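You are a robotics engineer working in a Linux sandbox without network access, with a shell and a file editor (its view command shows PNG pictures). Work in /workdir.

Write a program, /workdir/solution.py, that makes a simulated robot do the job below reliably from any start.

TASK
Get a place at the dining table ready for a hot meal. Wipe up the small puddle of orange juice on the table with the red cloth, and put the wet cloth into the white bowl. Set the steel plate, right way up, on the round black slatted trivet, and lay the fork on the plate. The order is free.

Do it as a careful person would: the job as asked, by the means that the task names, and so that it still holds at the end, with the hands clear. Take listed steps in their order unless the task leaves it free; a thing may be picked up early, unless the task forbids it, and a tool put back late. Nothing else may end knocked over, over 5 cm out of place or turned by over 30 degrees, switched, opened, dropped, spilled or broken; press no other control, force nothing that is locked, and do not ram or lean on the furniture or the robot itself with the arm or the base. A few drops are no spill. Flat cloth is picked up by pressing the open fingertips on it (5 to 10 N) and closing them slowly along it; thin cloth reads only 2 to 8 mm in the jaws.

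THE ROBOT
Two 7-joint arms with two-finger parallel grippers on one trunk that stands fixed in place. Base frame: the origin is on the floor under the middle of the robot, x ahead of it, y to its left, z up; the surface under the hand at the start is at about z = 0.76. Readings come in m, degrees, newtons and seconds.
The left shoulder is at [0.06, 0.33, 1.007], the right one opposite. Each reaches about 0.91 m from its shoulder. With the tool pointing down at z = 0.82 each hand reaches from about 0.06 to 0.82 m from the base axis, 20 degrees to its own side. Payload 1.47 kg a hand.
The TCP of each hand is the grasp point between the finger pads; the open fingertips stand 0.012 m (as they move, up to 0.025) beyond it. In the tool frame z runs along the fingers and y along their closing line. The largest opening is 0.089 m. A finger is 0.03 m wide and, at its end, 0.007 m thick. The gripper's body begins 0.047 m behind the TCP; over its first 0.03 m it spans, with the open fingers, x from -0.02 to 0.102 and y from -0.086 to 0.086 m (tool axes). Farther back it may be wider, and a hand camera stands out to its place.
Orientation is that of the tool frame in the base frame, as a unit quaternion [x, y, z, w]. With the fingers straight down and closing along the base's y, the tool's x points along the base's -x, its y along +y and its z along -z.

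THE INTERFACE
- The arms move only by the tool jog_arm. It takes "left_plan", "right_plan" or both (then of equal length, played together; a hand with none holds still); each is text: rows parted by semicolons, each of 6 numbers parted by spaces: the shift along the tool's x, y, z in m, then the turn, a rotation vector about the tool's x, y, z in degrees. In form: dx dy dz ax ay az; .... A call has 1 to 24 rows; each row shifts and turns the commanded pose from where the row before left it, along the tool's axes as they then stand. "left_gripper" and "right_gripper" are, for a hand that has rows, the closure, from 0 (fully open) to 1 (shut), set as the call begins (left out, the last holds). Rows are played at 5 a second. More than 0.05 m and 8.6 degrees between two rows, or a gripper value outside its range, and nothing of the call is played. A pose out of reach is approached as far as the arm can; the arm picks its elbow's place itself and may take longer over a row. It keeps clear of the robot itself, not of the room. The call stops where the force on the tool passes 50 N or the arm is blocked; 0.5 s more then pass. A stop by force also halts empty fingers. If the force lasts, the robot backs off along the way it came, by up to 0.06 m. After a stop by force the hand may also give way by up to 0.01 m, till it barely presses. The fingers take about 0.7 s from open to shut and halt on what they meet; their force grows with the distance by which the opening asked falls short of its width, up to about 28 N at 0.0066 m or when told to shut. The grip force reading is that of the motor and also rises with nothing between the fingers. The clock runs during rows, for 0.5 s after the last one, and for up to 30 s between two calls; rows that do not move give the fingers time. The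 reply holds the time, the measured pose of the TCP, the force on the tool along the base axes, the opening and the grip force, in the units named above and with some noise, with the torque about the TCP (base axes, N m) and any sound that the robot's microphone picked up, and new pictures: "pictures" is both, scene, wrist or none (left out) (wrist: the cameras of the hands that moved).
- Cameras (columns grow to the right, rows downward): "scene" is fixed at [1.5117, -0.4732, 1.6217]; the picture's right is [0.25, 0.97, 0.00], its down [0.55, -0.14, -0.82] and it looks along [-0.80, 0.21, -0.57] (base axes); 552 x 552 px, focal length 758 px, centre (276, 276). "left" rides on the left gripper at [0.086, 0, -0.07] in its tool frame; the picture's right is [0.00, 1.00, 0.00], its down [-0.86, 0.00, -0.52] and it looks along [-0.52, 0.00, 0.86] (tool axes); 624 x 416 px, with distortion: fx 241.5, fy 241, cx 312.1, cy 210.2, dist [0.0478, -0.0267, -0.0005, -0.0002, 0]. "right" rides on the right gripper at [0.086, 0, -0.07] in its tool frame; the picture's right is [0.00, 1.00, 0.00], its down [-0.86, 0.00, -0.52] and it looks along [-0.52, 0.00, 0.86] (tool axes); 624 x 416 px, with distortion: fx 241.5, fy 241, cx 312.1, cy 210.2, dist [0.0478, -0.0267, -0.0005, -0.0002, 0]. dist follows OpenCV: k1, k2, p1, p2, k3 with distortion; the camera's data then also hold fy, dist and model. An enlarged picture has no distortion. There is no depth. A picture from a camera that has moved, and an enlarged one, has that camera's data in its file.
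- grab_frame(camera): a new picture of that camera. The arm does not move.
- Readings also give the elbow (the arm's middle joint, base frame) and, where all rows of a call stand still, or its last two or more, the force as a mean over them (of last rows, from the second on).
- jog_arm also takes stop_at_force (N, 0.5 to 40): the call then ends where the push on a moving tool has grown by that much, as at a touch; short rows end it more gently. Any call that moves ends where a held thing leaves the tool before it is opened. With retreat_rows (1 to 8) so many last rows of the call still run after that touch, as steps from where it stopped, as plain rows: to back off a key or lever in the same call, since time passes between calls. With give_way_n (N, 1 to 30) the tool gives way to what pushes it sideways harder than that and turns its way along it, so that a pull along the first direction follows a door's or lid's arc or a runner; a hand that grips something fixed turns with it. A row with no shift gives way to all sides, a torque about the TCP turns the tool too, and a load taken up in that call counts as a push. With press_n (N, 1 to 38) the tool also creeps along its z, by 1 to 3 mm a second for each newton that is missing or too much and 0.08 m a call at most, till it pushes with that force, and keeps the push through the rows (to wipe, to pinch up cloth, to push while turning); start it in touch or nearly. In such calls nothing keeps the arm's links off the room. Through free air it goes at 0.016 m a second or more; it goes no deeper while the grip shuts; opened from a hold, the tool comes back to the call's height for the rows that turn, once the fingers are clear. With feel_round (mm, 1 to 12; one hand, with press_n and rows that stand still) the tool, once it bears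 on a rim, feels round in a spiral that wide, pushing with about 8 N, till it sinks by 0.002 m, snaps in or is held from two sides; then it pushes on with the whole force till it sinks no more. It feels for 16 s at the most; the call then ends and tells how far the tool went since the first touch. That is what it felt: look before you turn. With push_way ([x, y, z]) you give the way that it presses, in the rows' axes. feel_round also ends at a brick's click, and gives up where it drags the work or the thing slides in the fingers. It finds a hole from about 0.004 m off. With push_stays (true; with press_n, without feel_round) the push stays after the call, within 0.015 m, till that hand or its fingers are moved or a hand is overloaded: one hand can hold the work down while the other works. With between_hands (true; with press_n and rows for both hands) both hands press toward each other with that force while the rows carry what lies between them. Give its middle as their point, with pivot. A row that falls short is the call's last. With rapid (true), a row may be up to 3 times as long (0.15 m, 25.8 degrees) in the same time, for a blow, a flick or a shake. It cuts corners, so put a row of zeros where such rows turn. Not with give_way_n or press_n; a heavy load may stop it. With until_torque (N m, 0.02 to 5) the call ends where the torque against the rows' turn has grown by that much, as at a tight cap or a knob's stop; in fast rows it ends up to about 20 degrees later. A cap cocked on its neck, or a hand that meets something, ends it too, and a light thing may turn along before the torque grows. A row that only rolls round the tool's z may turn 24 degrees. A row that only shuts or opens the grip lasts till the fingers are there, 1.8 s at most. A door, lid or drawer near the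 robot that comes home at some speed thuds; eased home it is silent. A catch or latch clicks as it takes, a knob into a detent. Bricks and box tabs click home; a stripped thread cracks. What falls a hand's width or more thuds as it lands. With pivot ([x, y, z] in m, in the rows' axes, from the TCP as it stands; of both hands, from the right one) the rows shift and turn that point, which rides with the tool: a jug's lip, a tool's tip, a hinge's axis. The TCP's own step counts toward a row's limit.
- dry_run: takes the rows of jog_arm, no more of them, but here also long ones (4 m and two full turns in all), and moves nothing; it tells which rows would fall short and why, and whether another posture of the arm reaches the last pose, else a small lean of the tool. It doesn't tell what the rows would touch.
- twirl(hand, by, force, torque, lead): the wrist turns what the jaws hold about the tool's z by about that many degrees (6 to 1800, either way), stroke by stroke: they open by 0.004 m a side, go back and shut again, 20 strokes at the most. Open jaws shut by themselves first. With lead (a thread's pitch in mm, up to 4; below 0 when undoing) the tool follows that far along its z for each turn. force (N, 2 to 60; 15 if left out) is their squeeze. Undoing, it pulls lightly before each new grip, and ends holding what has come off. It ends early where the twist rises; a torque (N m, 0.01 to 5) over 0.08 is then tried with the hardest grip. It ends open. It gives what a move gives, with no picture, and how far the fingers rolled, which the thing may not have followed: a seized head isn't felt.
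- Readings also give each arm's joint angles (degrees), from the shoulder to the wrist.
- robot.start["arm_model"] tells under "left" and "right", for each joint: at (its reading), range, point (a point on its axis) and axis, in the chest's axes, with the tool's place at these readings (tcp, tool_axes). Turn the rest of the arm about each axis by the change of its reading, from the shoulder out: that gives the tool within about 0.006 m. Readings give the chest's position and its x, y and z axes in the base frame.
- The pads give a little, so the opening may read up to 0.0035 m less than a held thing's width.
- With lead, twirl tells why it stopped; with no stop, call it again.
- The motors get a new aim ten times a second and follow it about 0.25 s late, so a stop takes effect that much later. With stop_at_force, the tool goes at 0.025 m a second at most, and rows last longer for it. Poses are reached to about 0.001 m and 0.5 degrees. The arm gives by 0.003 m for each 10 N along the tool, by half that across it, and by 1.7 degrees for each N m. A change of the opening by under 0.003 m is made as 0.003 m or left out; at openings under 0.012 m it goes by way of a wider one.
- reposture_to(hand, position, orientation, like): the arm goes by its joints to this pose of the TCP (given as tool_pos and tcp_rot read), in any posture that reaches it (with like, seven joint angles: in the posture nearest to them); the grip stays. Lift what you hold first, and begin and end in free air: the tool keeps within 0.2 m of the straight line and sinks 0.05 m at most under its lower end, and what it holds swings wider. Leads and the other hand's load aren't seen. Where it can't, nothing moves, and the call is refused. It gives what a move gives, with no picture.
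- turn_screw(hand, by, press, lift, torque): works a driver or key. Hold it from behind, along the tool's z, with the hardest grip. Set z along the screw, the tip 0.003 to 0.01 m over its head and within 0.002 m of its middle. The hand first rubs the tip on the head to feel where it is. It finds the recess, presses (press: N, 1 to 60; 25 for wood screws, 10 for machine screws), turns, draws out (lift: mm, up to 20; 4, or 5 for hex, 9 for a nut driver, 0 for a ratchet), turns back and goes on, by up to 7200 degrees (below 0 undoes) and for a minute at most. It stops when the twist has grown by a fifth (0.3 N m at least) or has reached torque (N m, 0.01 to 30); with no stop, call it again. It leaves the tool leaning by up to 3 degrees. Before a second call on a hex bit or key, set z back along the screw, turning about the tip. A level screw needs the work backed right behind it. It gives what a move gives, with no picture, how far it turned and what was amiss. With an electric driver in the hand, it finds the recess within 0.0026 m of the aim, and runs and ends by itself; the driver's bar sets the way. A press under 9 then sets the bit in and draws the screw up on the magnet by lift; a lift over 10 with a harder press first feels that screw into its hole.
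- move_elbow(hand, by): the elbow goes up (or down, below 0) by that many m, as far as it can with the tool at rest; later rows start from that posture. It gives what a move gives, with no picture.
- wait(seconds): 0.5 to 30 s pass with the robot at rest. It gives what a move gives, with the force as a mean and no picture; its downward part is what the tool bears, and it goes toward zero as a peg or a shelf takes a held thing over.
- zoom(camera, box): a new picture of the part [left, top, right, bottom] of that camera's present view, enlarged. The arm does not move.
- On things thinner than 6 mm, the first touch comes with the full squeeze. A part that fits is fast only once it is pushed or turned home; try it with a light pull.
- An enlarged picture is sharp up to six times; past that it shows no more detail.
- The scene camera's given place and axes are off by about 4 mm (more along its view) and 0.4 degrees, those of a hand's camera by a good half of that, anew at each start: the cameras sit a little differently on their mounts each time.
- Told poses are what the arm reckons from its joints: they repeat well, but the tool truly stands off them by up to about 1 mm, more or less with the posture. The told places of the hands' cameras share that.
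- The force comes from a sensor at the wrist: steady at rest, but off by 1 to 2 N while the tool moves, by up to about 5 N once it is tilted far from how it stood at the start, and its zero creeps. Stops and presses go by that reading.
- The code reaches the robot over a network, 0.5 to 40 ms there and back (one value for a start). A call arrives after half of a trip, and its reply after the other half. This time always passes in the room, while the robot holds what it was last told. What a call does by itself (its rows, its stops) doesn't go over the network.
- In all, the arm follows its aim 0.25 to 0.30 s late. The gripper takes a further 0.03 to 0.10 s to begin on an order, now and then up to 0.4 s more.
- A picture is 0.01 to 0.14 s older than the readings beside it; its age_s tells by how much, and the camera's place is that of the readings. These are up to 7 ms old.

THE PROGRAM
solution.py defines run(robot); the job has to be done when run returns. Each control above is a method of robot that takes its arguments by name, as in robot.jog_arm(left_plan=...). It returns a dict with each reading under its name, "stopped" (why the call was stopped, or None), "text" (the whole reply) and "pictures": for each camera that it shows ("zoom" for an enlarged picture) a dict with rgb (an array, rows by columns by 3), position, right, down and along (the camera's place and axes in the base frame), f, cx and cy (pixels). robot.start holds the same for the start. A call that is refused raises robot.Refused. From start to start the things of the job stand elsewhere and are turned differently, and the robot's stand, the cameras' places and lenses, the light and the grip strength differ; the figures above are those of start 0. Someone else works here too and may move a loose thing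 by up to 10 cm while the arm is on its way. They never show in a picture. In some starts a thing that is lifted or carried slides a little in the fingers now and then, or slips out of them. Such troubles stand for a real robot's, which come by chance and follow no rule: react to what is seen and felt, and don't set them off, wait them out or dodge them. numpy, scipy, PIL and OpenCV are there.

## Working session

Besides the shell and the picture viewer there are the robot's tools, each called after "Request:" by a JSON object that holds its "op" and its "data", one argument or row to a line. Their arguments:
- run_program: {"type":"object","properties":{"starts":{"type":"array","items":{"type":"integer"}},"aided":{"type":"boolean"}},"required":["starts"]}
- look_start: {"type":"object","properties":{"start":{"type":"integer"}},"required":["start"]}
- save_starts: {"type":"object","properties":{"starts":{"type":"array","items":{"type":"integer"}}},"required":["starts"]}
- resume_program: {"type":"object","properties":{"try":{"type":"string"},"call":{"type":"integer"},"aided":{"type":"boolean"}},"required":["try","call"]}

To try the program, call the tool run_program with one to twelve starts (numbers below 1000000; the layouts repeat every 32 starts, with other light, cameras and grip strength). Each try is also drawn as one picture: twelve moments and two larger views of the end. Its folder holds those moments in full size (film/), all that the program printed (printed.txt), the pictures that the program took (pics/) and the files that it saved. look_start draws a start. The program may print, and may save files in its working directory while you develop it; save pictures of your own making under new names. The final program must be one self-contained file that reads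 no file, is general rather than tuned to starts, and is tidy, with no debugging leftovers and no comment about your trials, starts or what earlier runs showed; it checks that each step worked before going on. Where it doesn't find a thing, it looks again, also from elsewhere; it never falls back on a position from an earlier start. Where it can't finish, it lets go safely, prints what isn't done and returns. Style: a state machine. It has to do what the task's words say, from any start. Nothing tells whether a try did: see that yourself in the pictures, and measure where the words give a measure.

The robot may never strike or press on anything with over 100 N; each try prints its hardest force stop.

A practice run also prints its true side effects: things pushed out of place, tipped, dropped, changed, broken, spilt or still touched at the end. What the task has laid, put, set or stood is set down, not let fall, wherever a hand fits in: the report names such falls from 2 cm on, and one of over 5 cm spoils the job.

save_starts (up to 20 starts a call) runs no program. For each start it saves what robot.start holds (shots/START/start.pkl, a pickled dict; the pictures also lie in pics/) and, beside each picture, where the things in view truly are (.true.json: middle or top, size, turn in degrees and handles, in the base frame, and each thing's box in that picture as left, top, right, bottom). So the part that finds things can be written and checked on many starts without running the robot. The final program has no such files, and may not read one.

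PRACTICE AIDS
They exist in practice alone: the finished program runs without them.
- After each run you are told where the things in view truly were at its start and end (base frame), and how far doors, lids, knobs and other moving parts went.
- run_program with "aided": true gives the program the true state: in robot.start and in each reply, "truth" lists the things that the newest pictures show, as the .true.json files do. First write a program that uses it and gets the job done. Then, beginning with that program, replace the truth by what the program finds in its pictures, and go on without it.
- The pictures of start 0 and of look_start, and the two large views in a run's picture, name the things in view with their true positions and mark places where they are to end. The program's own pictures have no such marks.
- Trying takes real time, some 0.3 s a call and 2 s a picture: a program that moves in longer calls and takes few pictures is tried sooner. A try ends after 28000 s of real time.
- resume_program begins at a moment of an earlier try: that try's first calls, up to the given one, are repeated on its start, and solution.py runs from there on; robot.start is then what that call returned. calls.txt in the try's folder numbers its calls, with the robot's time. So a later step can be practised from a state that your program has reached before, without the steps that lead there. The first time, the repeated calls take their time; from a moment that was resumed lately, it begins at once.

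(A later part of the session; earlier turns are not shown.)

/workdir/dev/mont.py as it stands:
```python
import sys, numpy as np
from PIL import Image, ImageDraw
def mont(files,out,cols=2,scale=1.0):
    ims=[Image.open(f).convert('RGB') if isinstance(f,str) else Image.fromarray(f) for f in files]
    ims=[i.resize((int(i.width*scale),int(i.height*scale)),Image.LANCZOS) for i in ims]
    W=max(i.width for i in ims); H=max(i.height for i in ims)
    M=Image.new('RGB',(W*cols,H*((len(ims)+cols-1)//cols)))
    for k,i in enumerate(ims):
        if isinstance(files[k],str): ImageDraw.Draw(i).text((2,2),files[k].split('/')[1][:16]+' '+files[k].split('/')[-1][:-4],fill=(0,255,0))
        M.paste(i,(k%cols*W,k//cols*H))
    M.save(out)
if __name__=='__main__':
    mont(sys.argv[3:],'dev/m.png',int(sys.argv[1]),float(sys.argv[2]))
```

View /workdir/dev/m.png

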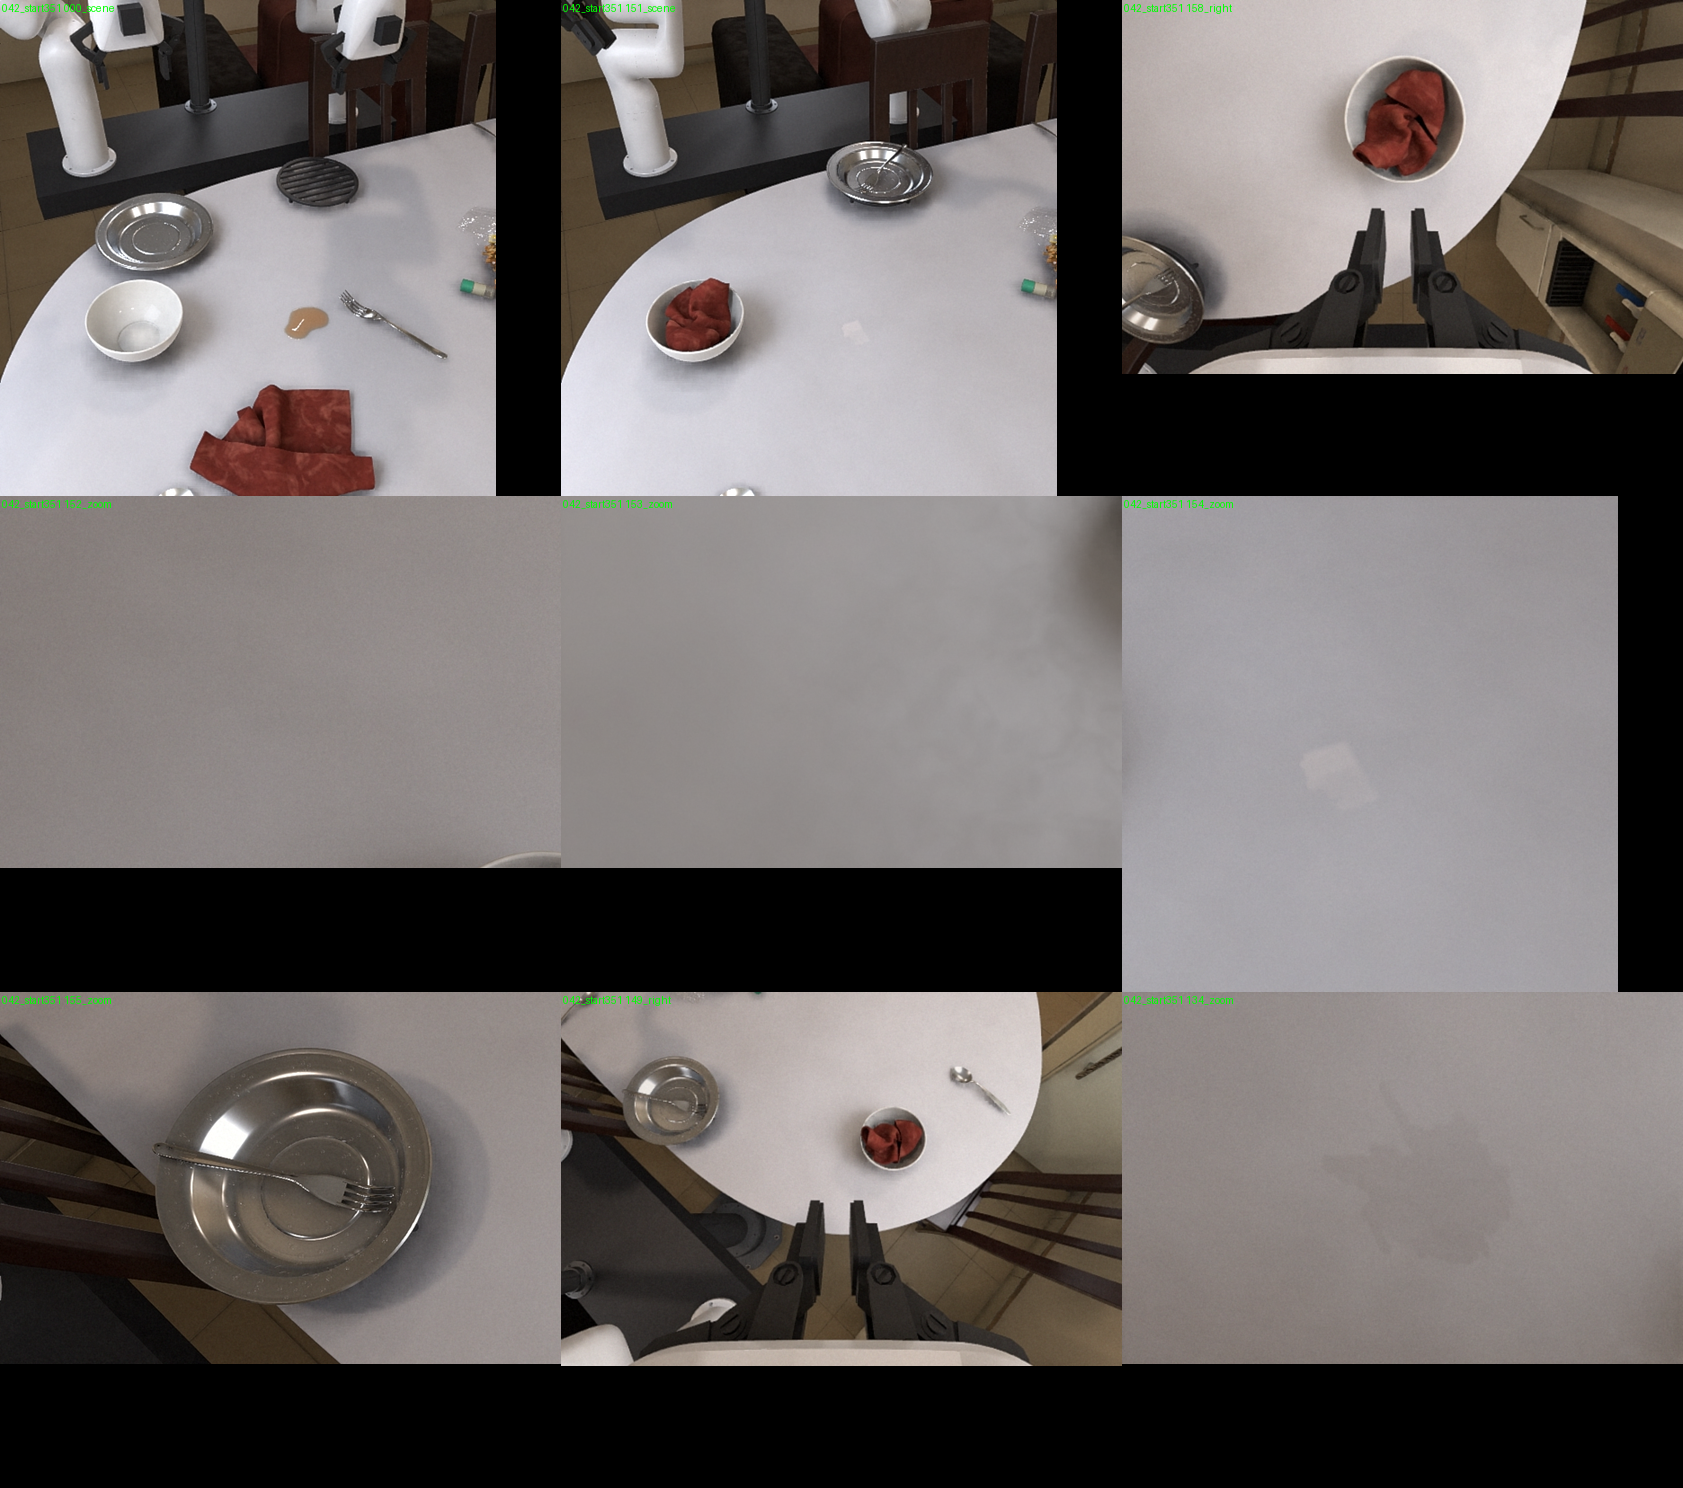

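```bash
cd /workdir && P=runs/042_start352/pics; cat runs/042_start352/calls.txt | sed -n 55,100p | tr '\n' ';'; echo; ls $P | grep png | sort -n | tr '\n' ' '; echo;  ls runs/042_start346/pics | grep png | sort -n | tr '\n' ' '
```

```text
55 63.1 s jog_arm;56 64.5 s jog_arm;57 64.5 s grab_frame;58 66.1 s jog_arm;59 67.1 s jog_arm;60 67.1 s grab_frame;61 67.2 s grab_frame;62 67.2 s grab_frame;63 68.6 s jog_arm;64 68.6 s grab_frame;65 68.6 s grab_frame;66 68.7 s grab_frame;67 70.2 s jog_arm;68 70.2 s grab_frame;69 70.2 s grab_frame;70 70.2 s grab_frame;71 71.6 s jog_arm;72 71.6 s grab_frame;73 71.7 s grab_frame;74 71.7 s grab_frame;75 73.5 s jog_arm;76 74.6 s jog_arm;77 74.7 s grab_frame;78 74.7 s grab_frame;79 74.7 s grab_frame;80 76.2 s jog_arm;81 76.2 s grab_frame;82 76.2 s grab_frame;83 76.3 s grab_frame;84 77.7 s jog_arm;85 77.7 s grab_frame;86 77.8 s grab_frame;87 77.8 s grab_frame;88 79.3 s jog_arm;89 79.3 s grab_frame;90 79.3 s grab_frame;91 79.4 s grab_frame;92 83.5 s jog_arm;93 84.9 s jog_arm;94 86.3 s jog_arm;95 88.2 s jog_arm;96 90.2 s reposture_to;97 91.5 s jog_arm;98 91.5 s grab_frame;99 91.6 s grab_frame;100 91.6 s grab_frame;
000_left.png 000_right.png 000_scene.png 006_right.png 007_left.png 008_scene.png 009_zoom.png 013_right.png 014_left.png 015_scene.png 023_right.png 024_left.png 025_scene.png 027_right.png 028_left.png 029_scene.png 031_right.png 032_left.png 033_scene.png 043_right.png 044_left.png 045_scene.png 046_zoom.png 047_zoom.png 048_zoom.png 049_zoom.png 053_right.png 054_zoom.png 059_right.png 066_right.png 069_right.png 070_left.png 071_scene.png 073_right.png 074_left.png 075_scene.png 077_right.png 078_left.png 079_scene.png 081_right.png 082_left.png 083_scene.png 086_right.png 087_left.png 088_scene.png 090_right.png 091_left.png 092_scene.png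 094_right.png 095_left.png 096_scene.png 098_right.png 099_left.png 100_scene.png 109_right.png 110_left.png 111_scene.png 112_zoom.png 113_zoom.png 114_zoom.png 115_zoom.png 119_right.png 120_left.png 121_scene.png 129_right.png 130_left.png 131_scene.png 133_right.png 134_left.png 135_scene.png 145_right.png 146_left.png 147_scene.png 148_zoom.png 149_zoom.png 150_zoom.png 151_zoom.png 154_right.png 159_right.png 160_left.png 161_scene.png 176_right.png 177_left.png 178_scene.png 179_zoom.png 180_zoom.png 182_right.png 183_left.png 184_scene.png 193_right.png 194_left.png 195_scene.png 196_zoom.png 197_zoom.png 198_zoom.png 199_zoom.png 202_right.png 
000_left.png 000_right.png 000_scene.png 006_right.png 007_left.png 008_scene.png 009_zoom.png 013_right.png 014_left.png 015_scene.png 023_right.png 024_left.png 025_scene.png 027_right.png 028_left.png 029_scene.png 031_right.png 032_left.png 033_scene.png 043_right.png 044_left.png 045_scene.png 046_zoom.png 047_zoom.png 048_zoom.png 049_zoom.png 053_right.png 054_zoom.png 059_right.png 066_right.png 070_right.png 071_left.png 072_scene.png 074_right.png 075_left.png 076_scene.png 078_right.png 079_left.png 080_scene.png 082_right.png 083_left.png 084_scene.png 087_right.png 088_left.png 089_scene.png 091_right.png 092_left.png 093_scene.png 095_right.png 096_left.png 097_scene.png 106_right.png 107_left.png 108_scene.png 109_zoom.png 110_zoom.png 111_zoom.png 112_zoom.png 116_right.png 123_left.png 131_right.png 136_right.png 138_right.png 143_right.png 144_left.png 145_scene.png 160_right.png 161_left.png 162_scene.png 163_zoom.png 164_zoom.png 165_zoom.png 167_right.png 168_left.png 169_scene.png 178_right.png 179_left.png 180_scene.png 181_zoom.png 182_zoom.png 183_zoom.png 184_zoom.png 187_right.png 
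```

```bash
cd /workdir && cat src/h_job.py
```

```text
# ---------------------------------------------------------------- the state machine

MOST_TRIES = 8

Goal = namedtuple("Goal", "complaint holds needs first_state")


class Job:
    """Each state is a method that returns the next one.

    survey -> take_plate -> set_plate -> survey
    survey -> take_fork -> lay_fork, or drag_fork if it is too far off -> survey
    survey -> take_cloth -> wipe -> stow_cloth -> survey
    survey -> finish; a step that fails leads through let_go back to survey.
    """

    def __init__(self, robot):
        self.rig = Rig(robot)
        self.scene = Scene(self.rig)
        self.tries = Counter()
        self.hand = None        # the hand at work
        self.hold = None        # how it holds its load, or None
        self.doubted = None     # where the fork was taken to lie when its grip looked wrong

    def run(self):
        state = self.survey
        while state is not None:
            print(f"{self.rig.readings['time']:6.1f} s  {state.__name__}")
            try:
                state = state()
            except StepFailed as failure:
                print(f"{'':10}{failure}")
                self.tries["failures"] += 1
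                state = self.let_go

    def goals(self):
        scene = self.scene
        level_plate = None if scene.plate_slope.any() else scene.plate
        return (Goal("the plate is not on the trivet", scene.plate_on_trivet,
                     (scene.plate, scene.trivet), self.take_plate),
                Goal("the fork is not on the plate", scene.fork_on_plate,
                     (level_plate, scene.fork), self.take_fork),
                Goal("the puddle is not wiped up", scene.table_dry,
                     (scene.cloth, scene.puddle), self.take_cloth),
                Goal("the cloth is not in the bowl", scene.cloth_in_bowl,
                     (scene.cloth, scene.bowl), self.take_cloth))

    def survey(self):
        if self.tries["failures"] > 4 * MOST_TRIES:
            return self.finish
        self.scene.survey()
        report(self)
        workable = [goal for goal in self.goals()
                    if not goal.holds and self.tries[goal.complaint] < MOST_TRIES
                    and all(thing is not None for thing in goal.needs)]
        if not workable:
            return self.finish
        # A goal that has used half of its tries waits for the others, which may make room.
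        goal = min(workable, key=lambda each: self.tries[each.complaint] >= MOST_TRIES / 2)
        self.tries[goal.complaint] += 1
        return goal.first_state

    def finish(self):
        with suppress(StepFailed):
            self.rig.park()
        undone = [goal.complaint for goal in self.goals() if not goal.holds]
        print("Not done: " + "; ".join(undone) + "." if undone else "The place is ready.")

    def let_go(self):
        """Set down whatever is held, and draw the hand back."""
        hand = self.hand
        if isinstance(self.hold, ForkHold):
            self.scene.fork_hint = at(hand.pose[0], TABLE)
        if hand is not None:
            with suppress(StepFailed):
                if self.hold is not None and hand.opening > EMPTY_GRIP:
                    hand.feel(self.way_down(), force=5)
            with suppress(StepFailed):
                hand.grip(max(hand.opening + 0.012, 0.02))
                hand.shift(-0.05 * hand.pose[1][:, 2], step=0.015)
        self.hand = self.hold = None
        return self.survey

    def way_down(self):
        """The pose that would rest the hand's load on the table right below it."""
        if isinstance(self.hold, RimHold):
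            centre = at(self.held_plate(), TABLE + PLATE.height)
            return rim_pose(centre, self.hold, PICK_SLOPE, RIM_GRIP)
        p, R = self.hand.pose
        return at(p, TABLE + (0.02 if isinstance(self.hold, ForkHold) else 0.10)), R

    def check_grip(self, name, widest):
        if not EMPTY_GRIP < self.hand.opening < widest:
            raise StepFailed(f"the {name} is not in the grip ({self.hand.opening:.4f} m)")

    # ------------------------------------------------------------ plate

    def take_plate(self):
        scene, hold = self.scene, plan_plate(self.scene)
        hand = self.hand = hold.hand
        planned = scene.plate
        debug("hold", hand.side, hold[1:])
        hand.travel(*plate_approach(scene, hold)[0], opening=RIM_OPENING)
        scene.find_plate(self.rig.look_all(), near=planned)
        debug("plate", scene.plate, scene.trivet)
        if scene.plate is None or gap(scene.plate, planned) > 0.025:
            raise StepFailed("the plate is no longer where it was")
        hover, beside, astride = plate_approach(scene, hold)
        if hand.feel(hover, beside, force=6):
            hand.give_up("has met something beside the plate")
        hand.feel(astride, force=6)
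        debug("astride", hand)
        p, R = hand.pose
        hand.go((p - 0.004 * UP, R), opening=0.014, step=0.002)
        hand.grip(0.0)
        debug("shut", hand)
        self.check_grip("plate", 0.022)
        self.hold = hold
        lifted = at(scene.plate, plate_carry_height(scene))
        hand.go(rim_pose(lifted, hold, CARRY_SLOPE, RIM_GRIP), step=0.008)
        debug("lifted", hand)
        self.check_grip("plate", 0.016)
        if scene.fork_on_plate:
            scene.fork_hint = scene.trivet
        return self.set_plate

    def held_plate(self):
        """Where the plate's centre should be, going by the pose of the hand."""
        return self.hand.pose[0] - rim_pose(np.zeros(3), self.hold, CARRY_SLOPE, RIM_GRIP)[0]

    def watch_plate(self):
        """Look at the held plate and the trivet: the plate's centre, its slip, and its droop."""
        scene, hold = self.scene, self.hold
        self.check_grip("plate", 0.016)
        centre, views = self.held_plate(), self.rig.look_all()
        seen, tilt, score = fit_held_plate(views, centre, heading(hold.azimuth))
        if score < 0.3:
            raise StepFailed("the plate does not sit in the grip as it should")
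        scene.find_trivet(views, seen, near=scene.trivet)
        debug("held", centre, seen, tilt, score, scene.trivet, self.hand)
        droop = (PLATE.radius + PLATE_FOOT) * np.sin(np.radians(tilt))
        return centre, at(seen - centre, 0.0), droop

    def set_plate(self):
        """Carry the plate over in short legs, looking before each, and set it down."""
        scene, hand = self.scene, self.hand
        for _ in range(6):
            centre, slip, droop = self.watch_plate()
            scene.plate = at(centre + slip, TABLE + PLATE.height)
            centre[2] = plate_carry_height(scene) + max(0.0, droop - 0.02)
            obstacles, start = scene.obstacles("plate", "trivet"), self.hold

            def delivery(hold, target=scene.trivet):
                offset = turn(UP, hold.azimuth - start.azimuth) @ slip
                return plate_delivery(centre, target - offset, hold)

            end = choose(plate_turns(start), lambda hold: risk(
                hand, delivery(hold), obstacles, RIM_GRIP, hand.joints)[0], "the trivet")
            distance = gap(scene.plate, scene.trivet)
            part = 1 - 0.2 / distance if distance > 0.26 else 1.0
            self.hold = start._replace(azimuth=start.azimuth + part * (end.azimuth - start.azimuth))
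            stop = scene.plate + part * (scene.trivet - scene.plate)
            hand.go(rim_pose(centre, start, CARRY_SLOPE, RIM_GRIP), delivery(self.hold, stop)[0],
                    step=0.02)
            if distance < 0.02:
                break
        self.check_grip("plate", 0.016)
        carried = hand.push_from_below
        hand.feel(moved(delivery(end)[1], -0.003 * UP), force=12)
        debug("down", delivery(end)[1][0], hand, carried)
        if hand.push_from_below < carried + 1.0:
            raise StepFailed("the plate has not met the trivet")
        p, R = hand.pose
        upper = R[:, 1] * np.sign(R[2, 1])
        hand.go((p + 0.003 * upper, R), opening=0.021, step=0.001)
        self.hold = None
        debug("open", hand)
        hand.shift(-0.045 * R[:, 2], step=0.01)
        return self.survey

    # ------------------------------------------------------------ fork

    def take_fork(self):
        scene = self.scene
        scene.inspect_fork()
        if scene.fork is None:
            raise StepFailed("the fork is no longer where it was")
        fork, (cost, plan) = scene.fork, plan_fork(scene)
        distance = min(gap(hand.model.shoulder, fork.centre) for hand in self.rig.hands.values())
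        debug("cost", cost, distance)
        if cost > AWKWARD and distance > FAR:
            return self.drag_fork
        if plan is None:
            raise StepFailed("there is no clear way to take the fork")
        hand, hold = plan
        self.hand = hand
        debug("fork", fork, hand.side, hold)
        grasp = fork_grasp(fork, hold)
        hand.travel(*moved(grasp, 0.07 * UP), opening=FORK_OPENING)
        seen, score = fit_fork(self.rig.look(hand.side), [fork.centre], fork.angle, scene.plate,
                               roll=fork.roll)
        debug("hover", seen, score)
        if score < 0.25 or gap(seen.centre, fork.centre) > 0.025:
            raise StepFailed("the fork is no longer where it was")
        if score > 0.45:
            fork, grasp = seen, fork_grasp(seen, hold)
        hand.go(moved(grasp, 0.025 * UP))
        hand.feel(moved(grasp, -0.005 * UP), force=3)
        debug("touch", grasp[0], hand)
        hand.grip(0.018)
        hand.feel(moved(grasp, -0.006 * UP), force=3, step=0.002)
        debug("touch", grasp[0], hand)
        hand.grip(0.0)
        debug("shut", hand)
        self.check_fork_seat(fork)
        self.hold = ForkHold(fork, hand.pose)
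        hand.go(*[carrying(self.hold.grasp, fork, f) for f in fork_lift(scene, fork)], step=0.02)
        debug("lifted", hand)
        self.check_grip("fork", 0.018)
        return self.lay_fork

    def check_fork_seat(self, fork):
        """The jaws have to be at the planned spot, unless a fresh look has cleared that doubt."""
        self.check_grip("fork", 0.018)
        if self.doubted is None or gap(self.doubted, fork.centre) > 0.01:
            view = self.rig.look(self.hand.side).past(self.scene.plate, PLATE.radius + 0.005)
            if fork_lies_elsewhere(view, fork):
                self.doubted = fork.centre
                raise StepFailed("the fork is not gripped at the right spot")

    def drag_fork(self):
        """Press on a fork that is too far off to take, and draw it nearer."""
        hand, (over, press, drawn) = plan_drag(self.scene)
        self.hand = hand
        debug("drag", hand.side, press[0], press[1][:, 2])
        hand.travel(*over, opening=0.0)
        hand.go(moved(press, 0.03 * UP))
        if not hand.feel(moved(press, -0.005 * UP), force=3):
            raise StepFailed("the fingertips have not met the fork")
        debug("touch", press[0], hand)
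        p, R = hand.pose
        bearing_down = [(p, R)] * 8
        hand.go(*bearing_down, (at(drawn[0], p[2]), R), step=0.008, press_n=6,
                push_way=(R.T @ -UP).tolist())
        debug("drawn", hand)
        self.scene.fork_hint = self.scene.fork.centre + drawn[0] - press[0]
        hand.shift(0.05 * UP, step=0.01)
        return self.survey

    def lay_fork(self):
        """Bring the fork over the plate in short legs, looking after each, and lay it down.

        If the plate moves, the fork may have tipped in the jaws: it goes back and higher.
        """
        scene, hand, (fork, grasp) = self.scene, self.hand, self.hold

        def delivery(by):
            return [carrying(grasp, fork, f) for f in fork_delivery(scene, fork, by)]

        expected, higher = scene.plate, 0.0
        for _ in range(20):
            obstacles, start = scene.obstacles("fork", "plate", "trivet"), hand.pose
            over, laid = delivery(choose(fork_turns(), lambda by: risk(
                hand, delivery(by), obstacles, 0.02, hand.joints)[0], "the plate"))
            legs = between(start, moved(over, higher * UP), 0.05, 40)
            hand.go(legs[0], step=0.025)
            self.check_grip("fork", 0.018)
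            scene.find_plate(self.rig.look_all(), near=expected)
            debug("plate", expected, scene.plate, len(legs))
            if scene.plate is None:
                raise StepFailed("the plate is no longer where it was")
            if gap(scene.plate, expected) > 0.012:
                expected, higher = scene.plate, min(higher + 0.025, 0.05)
                hand.go(start, moved(start, 0.025 * UP), step=0.025)
            elif len(legs) == 1:
                break
        hand.feel(moved(laid, 0.015 * UP), moved(laid, -0.02 * UP), force=3)
        debug("laid", laid[0], hand)
        hand.grip(0.022)
        scene.fork_hint, self.hold = scene.plate, None
        hand.shift(0.05 * UP, step=0.015)
        return self.survey

    # ------------------------------------------------------------ cloth

    def take_cloth(self):
        scene = self.scene
        places = [scene.cloth.centre] + [p for p in (scene.bowl,) if p is not None]
        hand = self.hand = min(self.rig.hands.values(),
                               key=lambda h: max(gap(h.model.shoulder, p) for p in places))
        view = self.rig.look_closely(at(scene.cloth.centre, TABLE), 0.36)
        found = view and find_cloth(view, Grid.around(scene.cloth.centre, 0.3, 0.003))
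        debug("cloth", scene.cloth.centre, found and (found[0].centre, found[0].area, found[1]))
        if found and found[1] > 0.7:
            scene.cloth = found[0]
        grasp = plan_cloth(scene, hand)
        hand.travel(*moved(grasp, 0.1 * UP), opening=CLOTH_OPENING)
        hand.go(moved(grasp, 0.045 * UP))
        hand.feel(moved(grasp, -0.012 * UP), force=5)
        debug("touch", grasp[0], hand)
        if not scene.cloth_at_bowl and not scene.cloth_unmoved(self.rig.look_all()):
            raise StepFailed("the cloth is no longer where it was")
        hand.shift(0.003 * UP)
        for opening in (0.05, 0.03, 0.015, 0.0):
            hand.grip(opening, rows=1)
            debug("shut", hand)
        self.check_grip("cloth", 0.04)
        hang = 0.05 + np.linalg.norm(scene.cloth.points - grasp[0][:2], axis=1).max()
        self.hold = ClothHold(hang)
        p, R = hand.pose
        hand.go((p + 0.1 * UP, R), (p + hang * UP - 0.05 * hand.outward(p), R), step=0.025)
        debug("lifted", hang, hand)
        self.check_grip("cloth", 0.04)
        return self.stow_cloth if scene.table_dry or scene.puddle is None else self.wipe

    def wipe(self):
        scene, hand, hang = self.scene, self.hand, self.hold.hang
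        for _ in range(4):
            above, first, *strokes = plan_wipe(scene, hand, hang)
            hand.go(above, moved(first, 0.05 * UP))
            self.check_grip("cloth", 0.04)
            hand.feel(moved(first, -0.005 * UP), force=3)
            debug("touch", first[0], hand)
            height = hand.pose[0][2]
            hand.go(*[(at(p, height), R) for p, R in strokes], step=0.02, press_n=4,
                    push_way=(first[1].T @ -UP).tolist())
            debug("wiped", hand)
            hand.shift(hang * UP)
            self.check_grip("cloth", 0.04)
            if scene.bowl is not None:
                hand.go(plan_stow(scene, hand, hang)[0])
            scene.check_spill(self.rig.look_all())
            debug("dry", scene.table_dry, scene.puddle.centre, scene.puddle.area)
            if scene.table_dry:
                break
        return self.stow_cloth

    def stow_cloth(self):
        scene, hand, hang = self.scene, self.hand, self.hold.hang
        if scene.bowl is None:
            raise StepFailed("there is no bowl for the cloth")
        above, planned = plan_stow(scene, hand, hang)[0], scene.bowl
        for back in (0.0, 0.08):
            hand.go(moved(above, -back * hand.outward(planned)))
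            scene.find_bowl(self.rig.look_all(), near=planned)
            debug("bowl", scene.bowl)
            if scene.bowl is not None:
                break
        else:
            raise StepFailed("the bowl is no longer where it was")
        above, down = plan_stow(scene, hand, hang)
        hand.go(above, moved(down, 0.04 * UP), step=0.02)
        self.check_grip("cloth", 0.04)
        hand.feel(down, force=3)
        debug("down", down[0], hand)
        hand.grip(0.05)
        self.hold = None
        hand.shift(0.12 * UP, step=0.02)
        return self.survey


def run(robot):
    Job(robot).run()
```

```bash
cd /workdir && P=runs/042_start352/pics; python3 dev/mont.py 4 0.62 $P/071_scene.png $P/075_scene.png $P/079_scene.png $P/083_scene.png $P/088_scene.png $P/092_scene.png $P/100_scene.png $P/111_scene.png $P/069_right.png $P/077_right.png $P/081_right.png $P/086_right.png $P/098_right.png $P/109_right.png $P/115_zoom.png $P/199_zoom.png
```

```text
(no output)
```

View /workdir/dev/m.png

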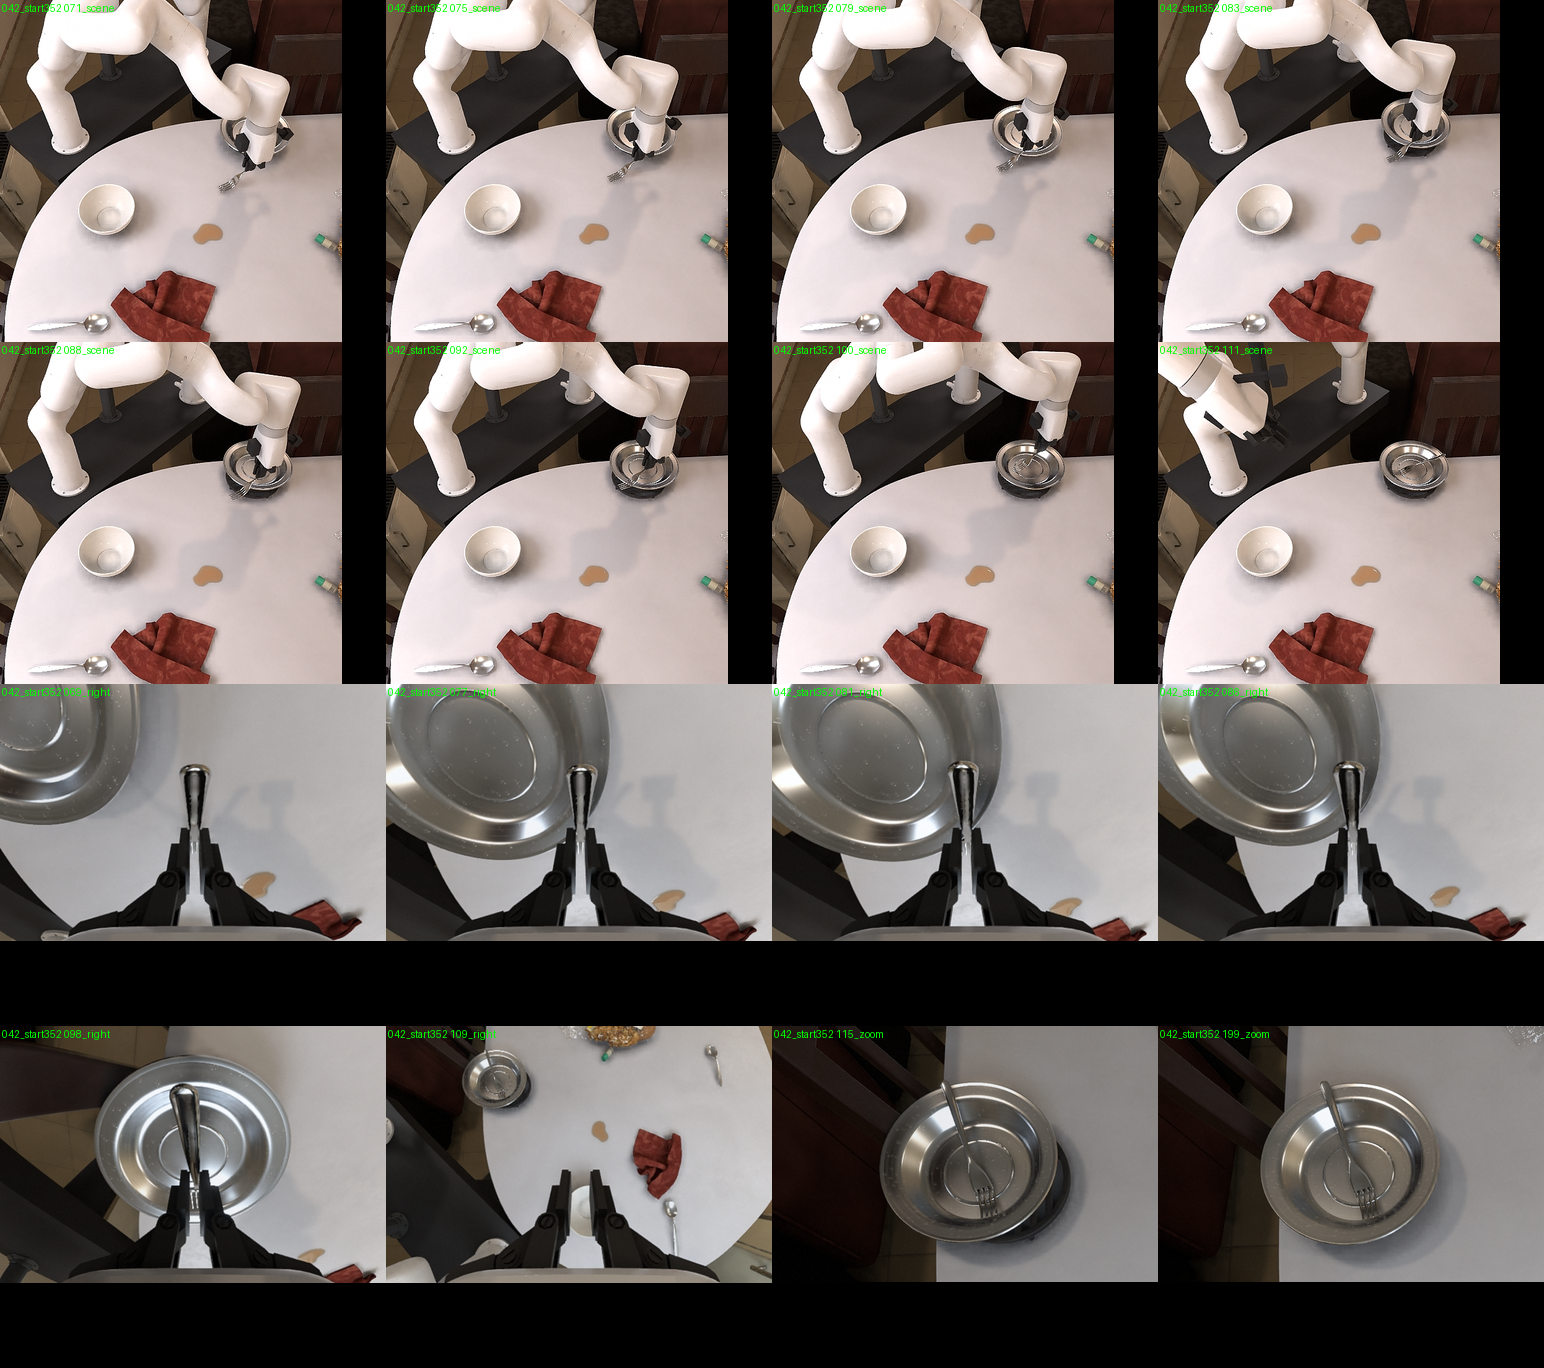

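```bash
cd /workdir && cat src/d_fork.py; grep -n "FORK" src/a_head.py; sed -n '/fork/,$p' src/g_plan.py | head -150
```

```text
# ---------------------------------------------------------------- finding the fork

# The point under its middle, where its tines point, how far they point upward, and how far
# it is rolled onto its side.
Fork = namedtuple("Fork", "centre angle pitch roll")


def find_sticks(view):
    """The centres of straight, narrow things on the bare table about as long as the fork."""
    fine, grid = Grid(*WORK_AREA, 0.0015), Grid(*WORK_AREA, 0.003)
    rgb, seen = view.from_above(fine, TABLE + 0.006)
    ground = cv2.medianBlur(np.clip(rgb * 180, 0, 255).astype(np.uint8), 37) / 180.0
    contrast = np.abs(rgb - ground).max(axis=-1) / (ground.mean(axis=-1) + 0.05)
    usable = seen & is_table(ground)
    odd = usable * np.clip((contrast - 0.04) / 0.10, 0, 1)
    odd, usable = (cv2.resize(m.astype(np.float32), grid.shape[::-1], interpolation=cv2.INTER_AREA)
                   for m in (odd, usable))
    clutter = np.maximum(odd, 0.5 * (1 - usable))
    x, y = (np.indices((91, 91)) - 45) * grid.cell
    score = np.zeros(grid.shape)
    for c, s, _ in map(heading, range(0, 180, 5)):
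        along, across = np.abs(c * x + s * y), np.abs(c * y - s * x)
        body = (along < FORK_HALF) * np.clip((0.0065 - across) / 0.003, 0, 1)
        halo = (along < 0.125) & (across < 0.030) & ((across > 0.018) | (along > 0.105))
        score = np.maximum(score, summed(odd, body / body.sum())
                           - summed(clutter, halo / halo.sum()))
    found = []
    while score.max() > 0.35 and len(found) < 3:
        found.append(at(grid.place(np.unravel_index(np.argmax(score), grid.shape)), TABLE))
        score[grid.distance(found[-1]) < 0.1] = 0
    return found


def fork_bend(along):
    """How far the fork's face stands above the level that it lies on."""
    return np.interp(along, (-FORK_HALF, 0.015, 0.045, 0.065, FORK_HALF),
                     (0.004, 0.009, 0.003, 0.006, 0.020))


def fork_rest(poses, plate):
    """The height and slope at which forks (x, y, angle) come to rest on the table and plate."""
    along = np.linspace(-FORK_HALF, FORK_HALF, 20)
    flat = np.full(len(poses), TABLE), np.zeros(len(poses))
    if plate is None:
        return flat
    middles = (poses[:, :2] - plate[:2]) @ (1, 1j)
    radii = np.abs(middles[:, None] + along * np.exp(1j * np.radians(poses[:, 2:])))
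    dish = plate[2] - np.interp(radii, (PLATE_FOOT, 0.097), (0.023, 0.0))
    props = np.where(radii < PLATE.radius, dish, TABLE) - fork_bend(along) + 0.004
    slopes = (props[:, 10:, None] - props[:, None, :10]) / (along[10:, None] - along[:10])
    heights = (props[:, None, :10] - slopes * along[:10]).reshape(len(poses), -1)
    bearing_pair = np.arange(len(poses)), heights.argmax(axis=1)
    propped = heights[bearing_pair], slopes.reshape(len(poses), -1)[bearing_pair]
    return np.where(radii.min(axis=1) < PLATE.radius - 0.015, propped, flat)


def fork_axes(fork):
    return turn(UP, fork.angle) @ turn((0, -1, 0), fork.pitch)


def fork_shape(roll):
    """The outline of a fork that is rolled this far onto its side: along, across and up."""
    along = np.r_[np.linspace(FORK_HALF, 0.004 - FORK_HALF, 24), -FORK_HALF]
    width = np.interp(along, (-FORK_HALF, -0.092, -0.04, 0.012, 0.020, 0.040),
                      (0.002, 0.0055, 0.0045, 0.0025, 0.004, 0.011))
    along, across = np.r_[along, along[::-1]], np.r_[width, -width[::-1]]
    section = (across + 1j * (fork_bend(along) - 0.008)) * np.exp(1j * np.radians(roll))
    return along, section.real, 0.008 + section.imag


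def fork_outlines(poses, plate, roll):
    """The outlines of forks (x, y, angle) at rest."""
    (along, across, up), (height, slope) = fork_shape(roll), fork_rest(poses, plate)
    side = (along + 1j * up) * np.exp(1j * np.arctan(slope))[:, None]
    top = (side.real + 1j * across) * np.exp(1j * np.radians(poses[:, 2:]))
    centres = np.column_stack([poses[:, :2], height])
    return centres[:, None] + np.dstack([top.real, top.imag, side.imag])


def find_tines(view, near, reach):
    """The places near a point where evenly spaced tines show best, each with their direction."""
    grid = Grid.around(near, reach, 0.0005)
    rgb, seen = view.from_above(grid, near[2])
    level, middle, found = np.log(rgb.mean(axis=-1) + 0.1), (grid.shape[0] / 2,) * 2, []
    for angle in range(0, 180, 6):
        back = cv2.getRotationMatrix2D(middle, angle - 90, 1.0)
        flags = cv2.INTER_LINEAR | cv2.WARP_INVERSE_MAP
        image, usable = (cv2.warpAffine(m, back, grid.shape, flags=flags)
                         for m in (level, seen.astype(np.float32)))
        image = (cv2.GaussianBlur(image, (0, 0), 1.5, sigmaY=1.2)
                 - cv2.GaussianBlur(image, (0, 0), 1.5, sigmaY=5))
        image *= usable / np.sqrt(cv2.blur(image ** 2, (1, 14)) + 0.03 ** 2)
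        clarity = np.zeros_like(image)
        for pitch in (13, 14, 15):
            before, after = np.roll(image, pitch, axis=0), np.roll(image, -pitch, axis=0)
            alike = np.minimum(cv2.blur(image * before, (1, 2 * pitch)),
                               cv2.blur(after * before, (1, 2 * pitch)))
            clarity = np.maximum(clarity, cv2.blur(alike, (40, 1)))
        _, best, _, pixel = cv2.minMaxLoc(clarity)
        found.append((best, at(grid.place((back @ (*pixel, 1))[::-1]), near[2]), angle))
    peaks = []
    for clarity, place, angle in sorted(found, key=lambda peak: -peak[0]):
        if clarity > 0.4 and all(gap(place, other) > 0.03 for other, _ in peaks):
            peaks.append((place, angle))
    return peaks[:3]


def fit_fork(view, places, angle, plate, spread=(0.02, 0.02, 10), roll=0):
    """The fork that fits best within `spread` of these places and this angle, and its score."""
    trials = np.vstack([scattered(np.r_[p[:2], angle], np.array(spread), 3000) for p in places])
    pose, score = fit_outline(view, lambda poses: fork_outlines(poses, plate, roll),
                              trials, np.array([0.002, 0.002, 1.0]))
    (height,), (slope,) = fork_rest(pose[None], plate)
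    seen = view.sees(fork_outlines(pose[None], plate, roll)).mean()
    return (Fork(at(pose, height), pose[2], np.degrees(np.arctan(slope)), roll),
            score * min(1.0, seen / 0.7))


def find_fork(view, near, reach, plate):
    """The fork within `reach` of a point in an enlarged view, told by its tines; or None."""
    by_plate = plate is not None and gap(near, plate) < PLATE.radius + FORK_HALF + reach
    levels = TABLE + np.array((0.01, 0.035, 0.06) if by_plate else (0.01,))
    for place, angle in find_tines(view, at(near, levels.mean()), reach + FORK_HALF):
        ray = place - view.position
        tines = place + np.outer(levels - place[2], ray / ray[2])
        rough, _ = max((fit_fork(view, tines - 0.072 * heading(way), way, plate)
                        for way in (angle, angle + 180)), key=lambda fit: fit[1])
        fork, score = fit_fork(view, [rough.centre], rough.angle, plate)
        debug("fit", view.camera, fork.centre, fork.angle, fork.pitch, score, 1)
        if score > 0.38:
            return fork
    return None


def find_fork_on_side(view, near, plate):
    """A fork on its side, where its tines hide each other, right at a point; or None."""
    fork, score = max((fit_fork(view, [near] * 6, 0.0, plate, (0.03, 0.03, 180), roll)
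                       for roll in (95, -95)), key=lambda fit: fit[1])
    debug("on side", view.camera, fork.centre, fork.angle, fork.pitch, score)
    return fork if score > 0.4 else None


def fork_lies_elsewhere(view, fork):
    """Whether the widths seen along a fork's line show that it lies farther along that line."""
    axes, cell = fork_axes(fork), 0.0005
    rows, columns = np.arange(-0.2, 0.2, cell), np.arange(-0.02, 0.02, cell)
    points = fork.centre + rows[:, None, None] * axes[:, 0] + columns[:, None] * axes[:, 1]
    level = ndimage.gaussian_filter(np.log(view.sample(points).mean(axis=-1) + 0.1), (3, 1))
    edges = np.abs(np.gradient(level, axis=1)) > 0.045
    inside = (edges.cumsum(axis=1) > 0) & (edges[:, ::-1].cumsum(axis=1) > 0)[:, ::-1]
    before_fingers = view.project(points[:, 0])[:, 1] < 0.6 * len(view.rgb)
    seen = view.sees(points[:, ::8]).all(axis=1) & before_fingers
    left, right = np.split(np.column_stack(fork_shape(fork.roll)), 2)
    eye = (view.position - fork.centre) @ axes
    gain = eye[2] / (eye[2] - right[:, 2])
    widths = gain * np.abs(right[:, 1] - left[::-1, 1]) + 0.002

    def misfit(slide):
        expected = np.interp(rows, eye[0] + gain * (right[:, 0] + slide - eye[0]), widths, 0, 0)
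        return cell * np.minimum(np.abs(expected - cell * inside.sum(axis=1)), 0.005)[seen].sum()

    near, anywhere = (min(map(misfit, np.arange(-far, far, 0.0025))) for far in (0.015, 0.11))
    debug("seat", near * 1e6, anywhere * 1e6, seen.sum())
    return near - anywhere > 12e-6
35:FORK_HALF = 0.0975
FORK_CLEARANCE = 0.03                   # of the carried fork, beside and over the plate's rim
FAR, AWKWARD = 0.72, 9.0                # a fork this far off and this costly to take is drawn near

RimHold = namedtuple("RimHold", "hand azimuth side")
ForkHold = namedtuple("ForkHold", "fork grasp")
ClothHold = namedtuple("ClothHold", "hang")     # how far the cloth may hang below the hand


def cheapest(options, extra_cost):
    """Of (cost, option) pairs, the one for which cost + extra_cost(option) is least."""
    best = np.inf, None
    for cost, option in sorted(options, key=lambda pair: pair[0]):
        if cost >= best[0]:
            break
        best = min(best, (cost + extra_cost(option), option), key=lambda pair: pair[0])
    return best


def choose(options, extra_cost, purpose):
    cost, option = cheapest(options, extra_cost)
    if cost == np.inf:
        raise StepFailed(f"there is no clear way to {purpose}")
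    return option


def risk(hand, poses, obstacles, opening, q=None):
    """A cost for passing near obstacles, joint limits or dead ends, and the posture at the end.

    Without a posture q to start from, the hand comes to the first pose from above.
    """
    q = hand.aloft(*poses[0])[1] if q is None else q
    postures = None if q is None else hand.follow(poses, q)
    if postures is None:
        return np.inf, None
    model, room = hand.model, 1.0
    gripper = np.vstack([finger_balls(opening), gripper_balls(opening)])
    robot = np.vstack([model.stand_balls(), hand.rig.other(hand).parked_balls])
    way = [model.forward(q)[:2] for q in postures]
    for q, (p, R) in zip(postures, way):
        arm = np.vstack([placed(CAMERA_BALLS, p, R), model.link_balls(q)])
        arm = arm[np.linalg.norm(arm[:, :3] - model.shoulder, axis=1) > 0.2]
        body = np.vstack([arm, placed(gripper, p, R)])
        apart = np.linalg.norm(body[:, None, :3] - robot[:, :3], axis=-1)
        room = min(room, obstacles.clearance(body), (apart - body[:, 3:] - robot[:, 3]).min(),
                   (arm[:, 2] - arm[:, 3]).min() - TABLE)
    if room < 0:
        return np.inf, None
    margin = min(min(model.margin(q), 20 + hand.shoulder_room(q)) for q in postures)
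    cost = 100 * max(0, 0.03 - room) + 0.1 * max(0, 28 - margin) + 4 * hand.dead_ends_near(way)
    return cost, postures[-1]


def with_tips_at(point, R, opening):
    """The pose in which the fingers' lowest edge is level with a point between their tips."""
    p = point - tip_reach(opening) * R[:, 2]
    return p + UP * (0.012 * abs(R[2, 0]) + (opening / 2 + 0.007) * abs(R[2, 1])), R


def rim_pose(centre, hold, slope, opening):
    """The pose that has the lower pad under the rim of a level plate, sloping down to it."""
    out, slope = heading(hold.azimuth), np.radians(slope)
    along = -out * np.cos(slope) - UP * np.sin(slope)
    upper = -out * np.sin(slope) + UP * np.cos(slope)
    p = (centre + out * PLATE.radius + along * (RIM_DEPTH - tip_reach(opening))
         + upper * (opening / 2 - 0.002))
    return p, tool_axes(along, hold.side * np.cross(UP, out))


def plate_approach(scene, hold):
    """Hovering, beside the rim, and astride it; the lower tip always stays off the table."""
    out = heading(hold.azimuth)
    height = scene.plate[2] + PLATE.radius * (scene.plate_slope @ out[:2])
    too_low = max(0.0, TABLE + PLATE.height - height)
    centre = at(scene.plate, height + too_low) - out * (0.003 + too_low)
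    astride = rim_pose(centre, hold, PICK_SLOPE, RIM_OPENING)
    beside = moved(astride, 0.04 * out)
    return moved(beside, 0.06 * UP), beside, astride


def plate_delivery(centre, target, hold):
    """Over the target at the plate's present height, set down on it, and drawn back."""
    down = rim_pose(at(target, TABLE + TRIVET.height + PLATE.height), hold, SET_SLOPE, RIM_GRIP)
    over = rim_pose(at(target, centre[2]), hold, CARRY_SLOPE, RIM_GRIP)
    return over, down, moved(down, -0.045 * down[1][:, 2])


def plate_carry_height(scene):
    tallest = scene.obstacles("plate", "chair").tallest(scene.plate, scene.trivet, PLATE.radius)
    return TABLE + tallest + 0.033 + PLATE.height


def plate_turns(hold):
    return [(0.012 * abs(by), hold._replace(azimuth=hold.azimuth + by))
            for by in range(-90, 91, 15)]


def plan_plate(scene):
    """Where on the rim to take the plate so that it can also be set down."""
    at_pick = at_place = scene.obstacles("plate", "trivet")
    if gap(scene.plate, scene.trivet) > TRIVET.radius + PLATE_FOOT:
        at_pick = scene.obstacles("plate")
    lifted = at(scene.plate, plate_carry_height(scene))

    def cost(hold):
        poses = [*plate_approach(scene, hold), rim_pose(lifted, hold, CARRY_SLOPE, RIM_GRIP)]
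        first, q = risk(hold.hand, poses, at_pick, RIM_OPENING)
        if q is None:
            return np.inf
        return first + cheapest(plate_turns(hold), lambda end: risk(
            hold.hand, plate_delivery(lifted, scene.trivet, end), at_place, RIM_GRIP, q)[0])[0]

    options = []
    for hand, azimuth, side in product(scene.rig.hands.values(), range(0, 360, 12), (1, -1)):
        own_side = heading(azimuth)[1] * hand.sign
        downhill = max(0.0, -scene.plate_slope @ heading(azimuth)[:2])
        options.append((15 * gap(hand.model.shoulder, scene.plate) - own_side + 10 * downhill,
                        RimHold(hand, azimuth, side)))
    return choose(options, cost, "take the plate")


def carrying(grasp, start, end):
    """The pose that takes a fork, grasped where it lay at the start, to another place."""
    swing = fork_axes(end) @ fork_axes(start).T
    return moved(turned(grasp, start.centre, swing), end.centre - start.centre)


def fork_grasp(fork, hold):
    """The pose with the open fingertips on both sides of the handle."""
    spot, pitch, roll, flip = hold
    along, across, up = fork_axes(fork).T
    R = turn(along, roll) @ turn(across, pitch) @ tool_axes(-up, flip * along)
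    p, _ = with_tips_at(np.zeros(3), fork_axes(fork).T @ R, FORK_OPENING)
    return fork.centre + fork_axes(fork) @ p + spot * along, R


def fork_lift(scene, fork):
    """The fork's way, low over the table, to a place higher than the plate's rim."""
    high = scene.plate[2] + FORK_CLEARANCE
    if gap(fork.centre, scene.plate) < PLATE.radius + FORK_HALF and fork.centre[2] > TABLE:
        return [fork._replace(centre=at(fork.centre, max(high, fork.centre[2] + 0.02)), pitch=0)]
    away = unit(at(fork.centre - scene.plate, 0.0))
    beside = scene.plate + (PLATE.radius + FORK_HALF + FORK_CLEARANCE) * away
    others = scene.obstacles("plate", "trivet", "fork", "chair")
    low = TABLE + 0.014 + others.tallest(fork.centre, beside, 0.05)
    places = at(fork.centre, low), at(beside, low), at(beside, max(low, high))
    return [fork._replace(centre=place) for place in places]


def fork_delivery(scene, fork, by):
    """The fork over the plate, turned by an angle, and on it with its tines dipped."""
```

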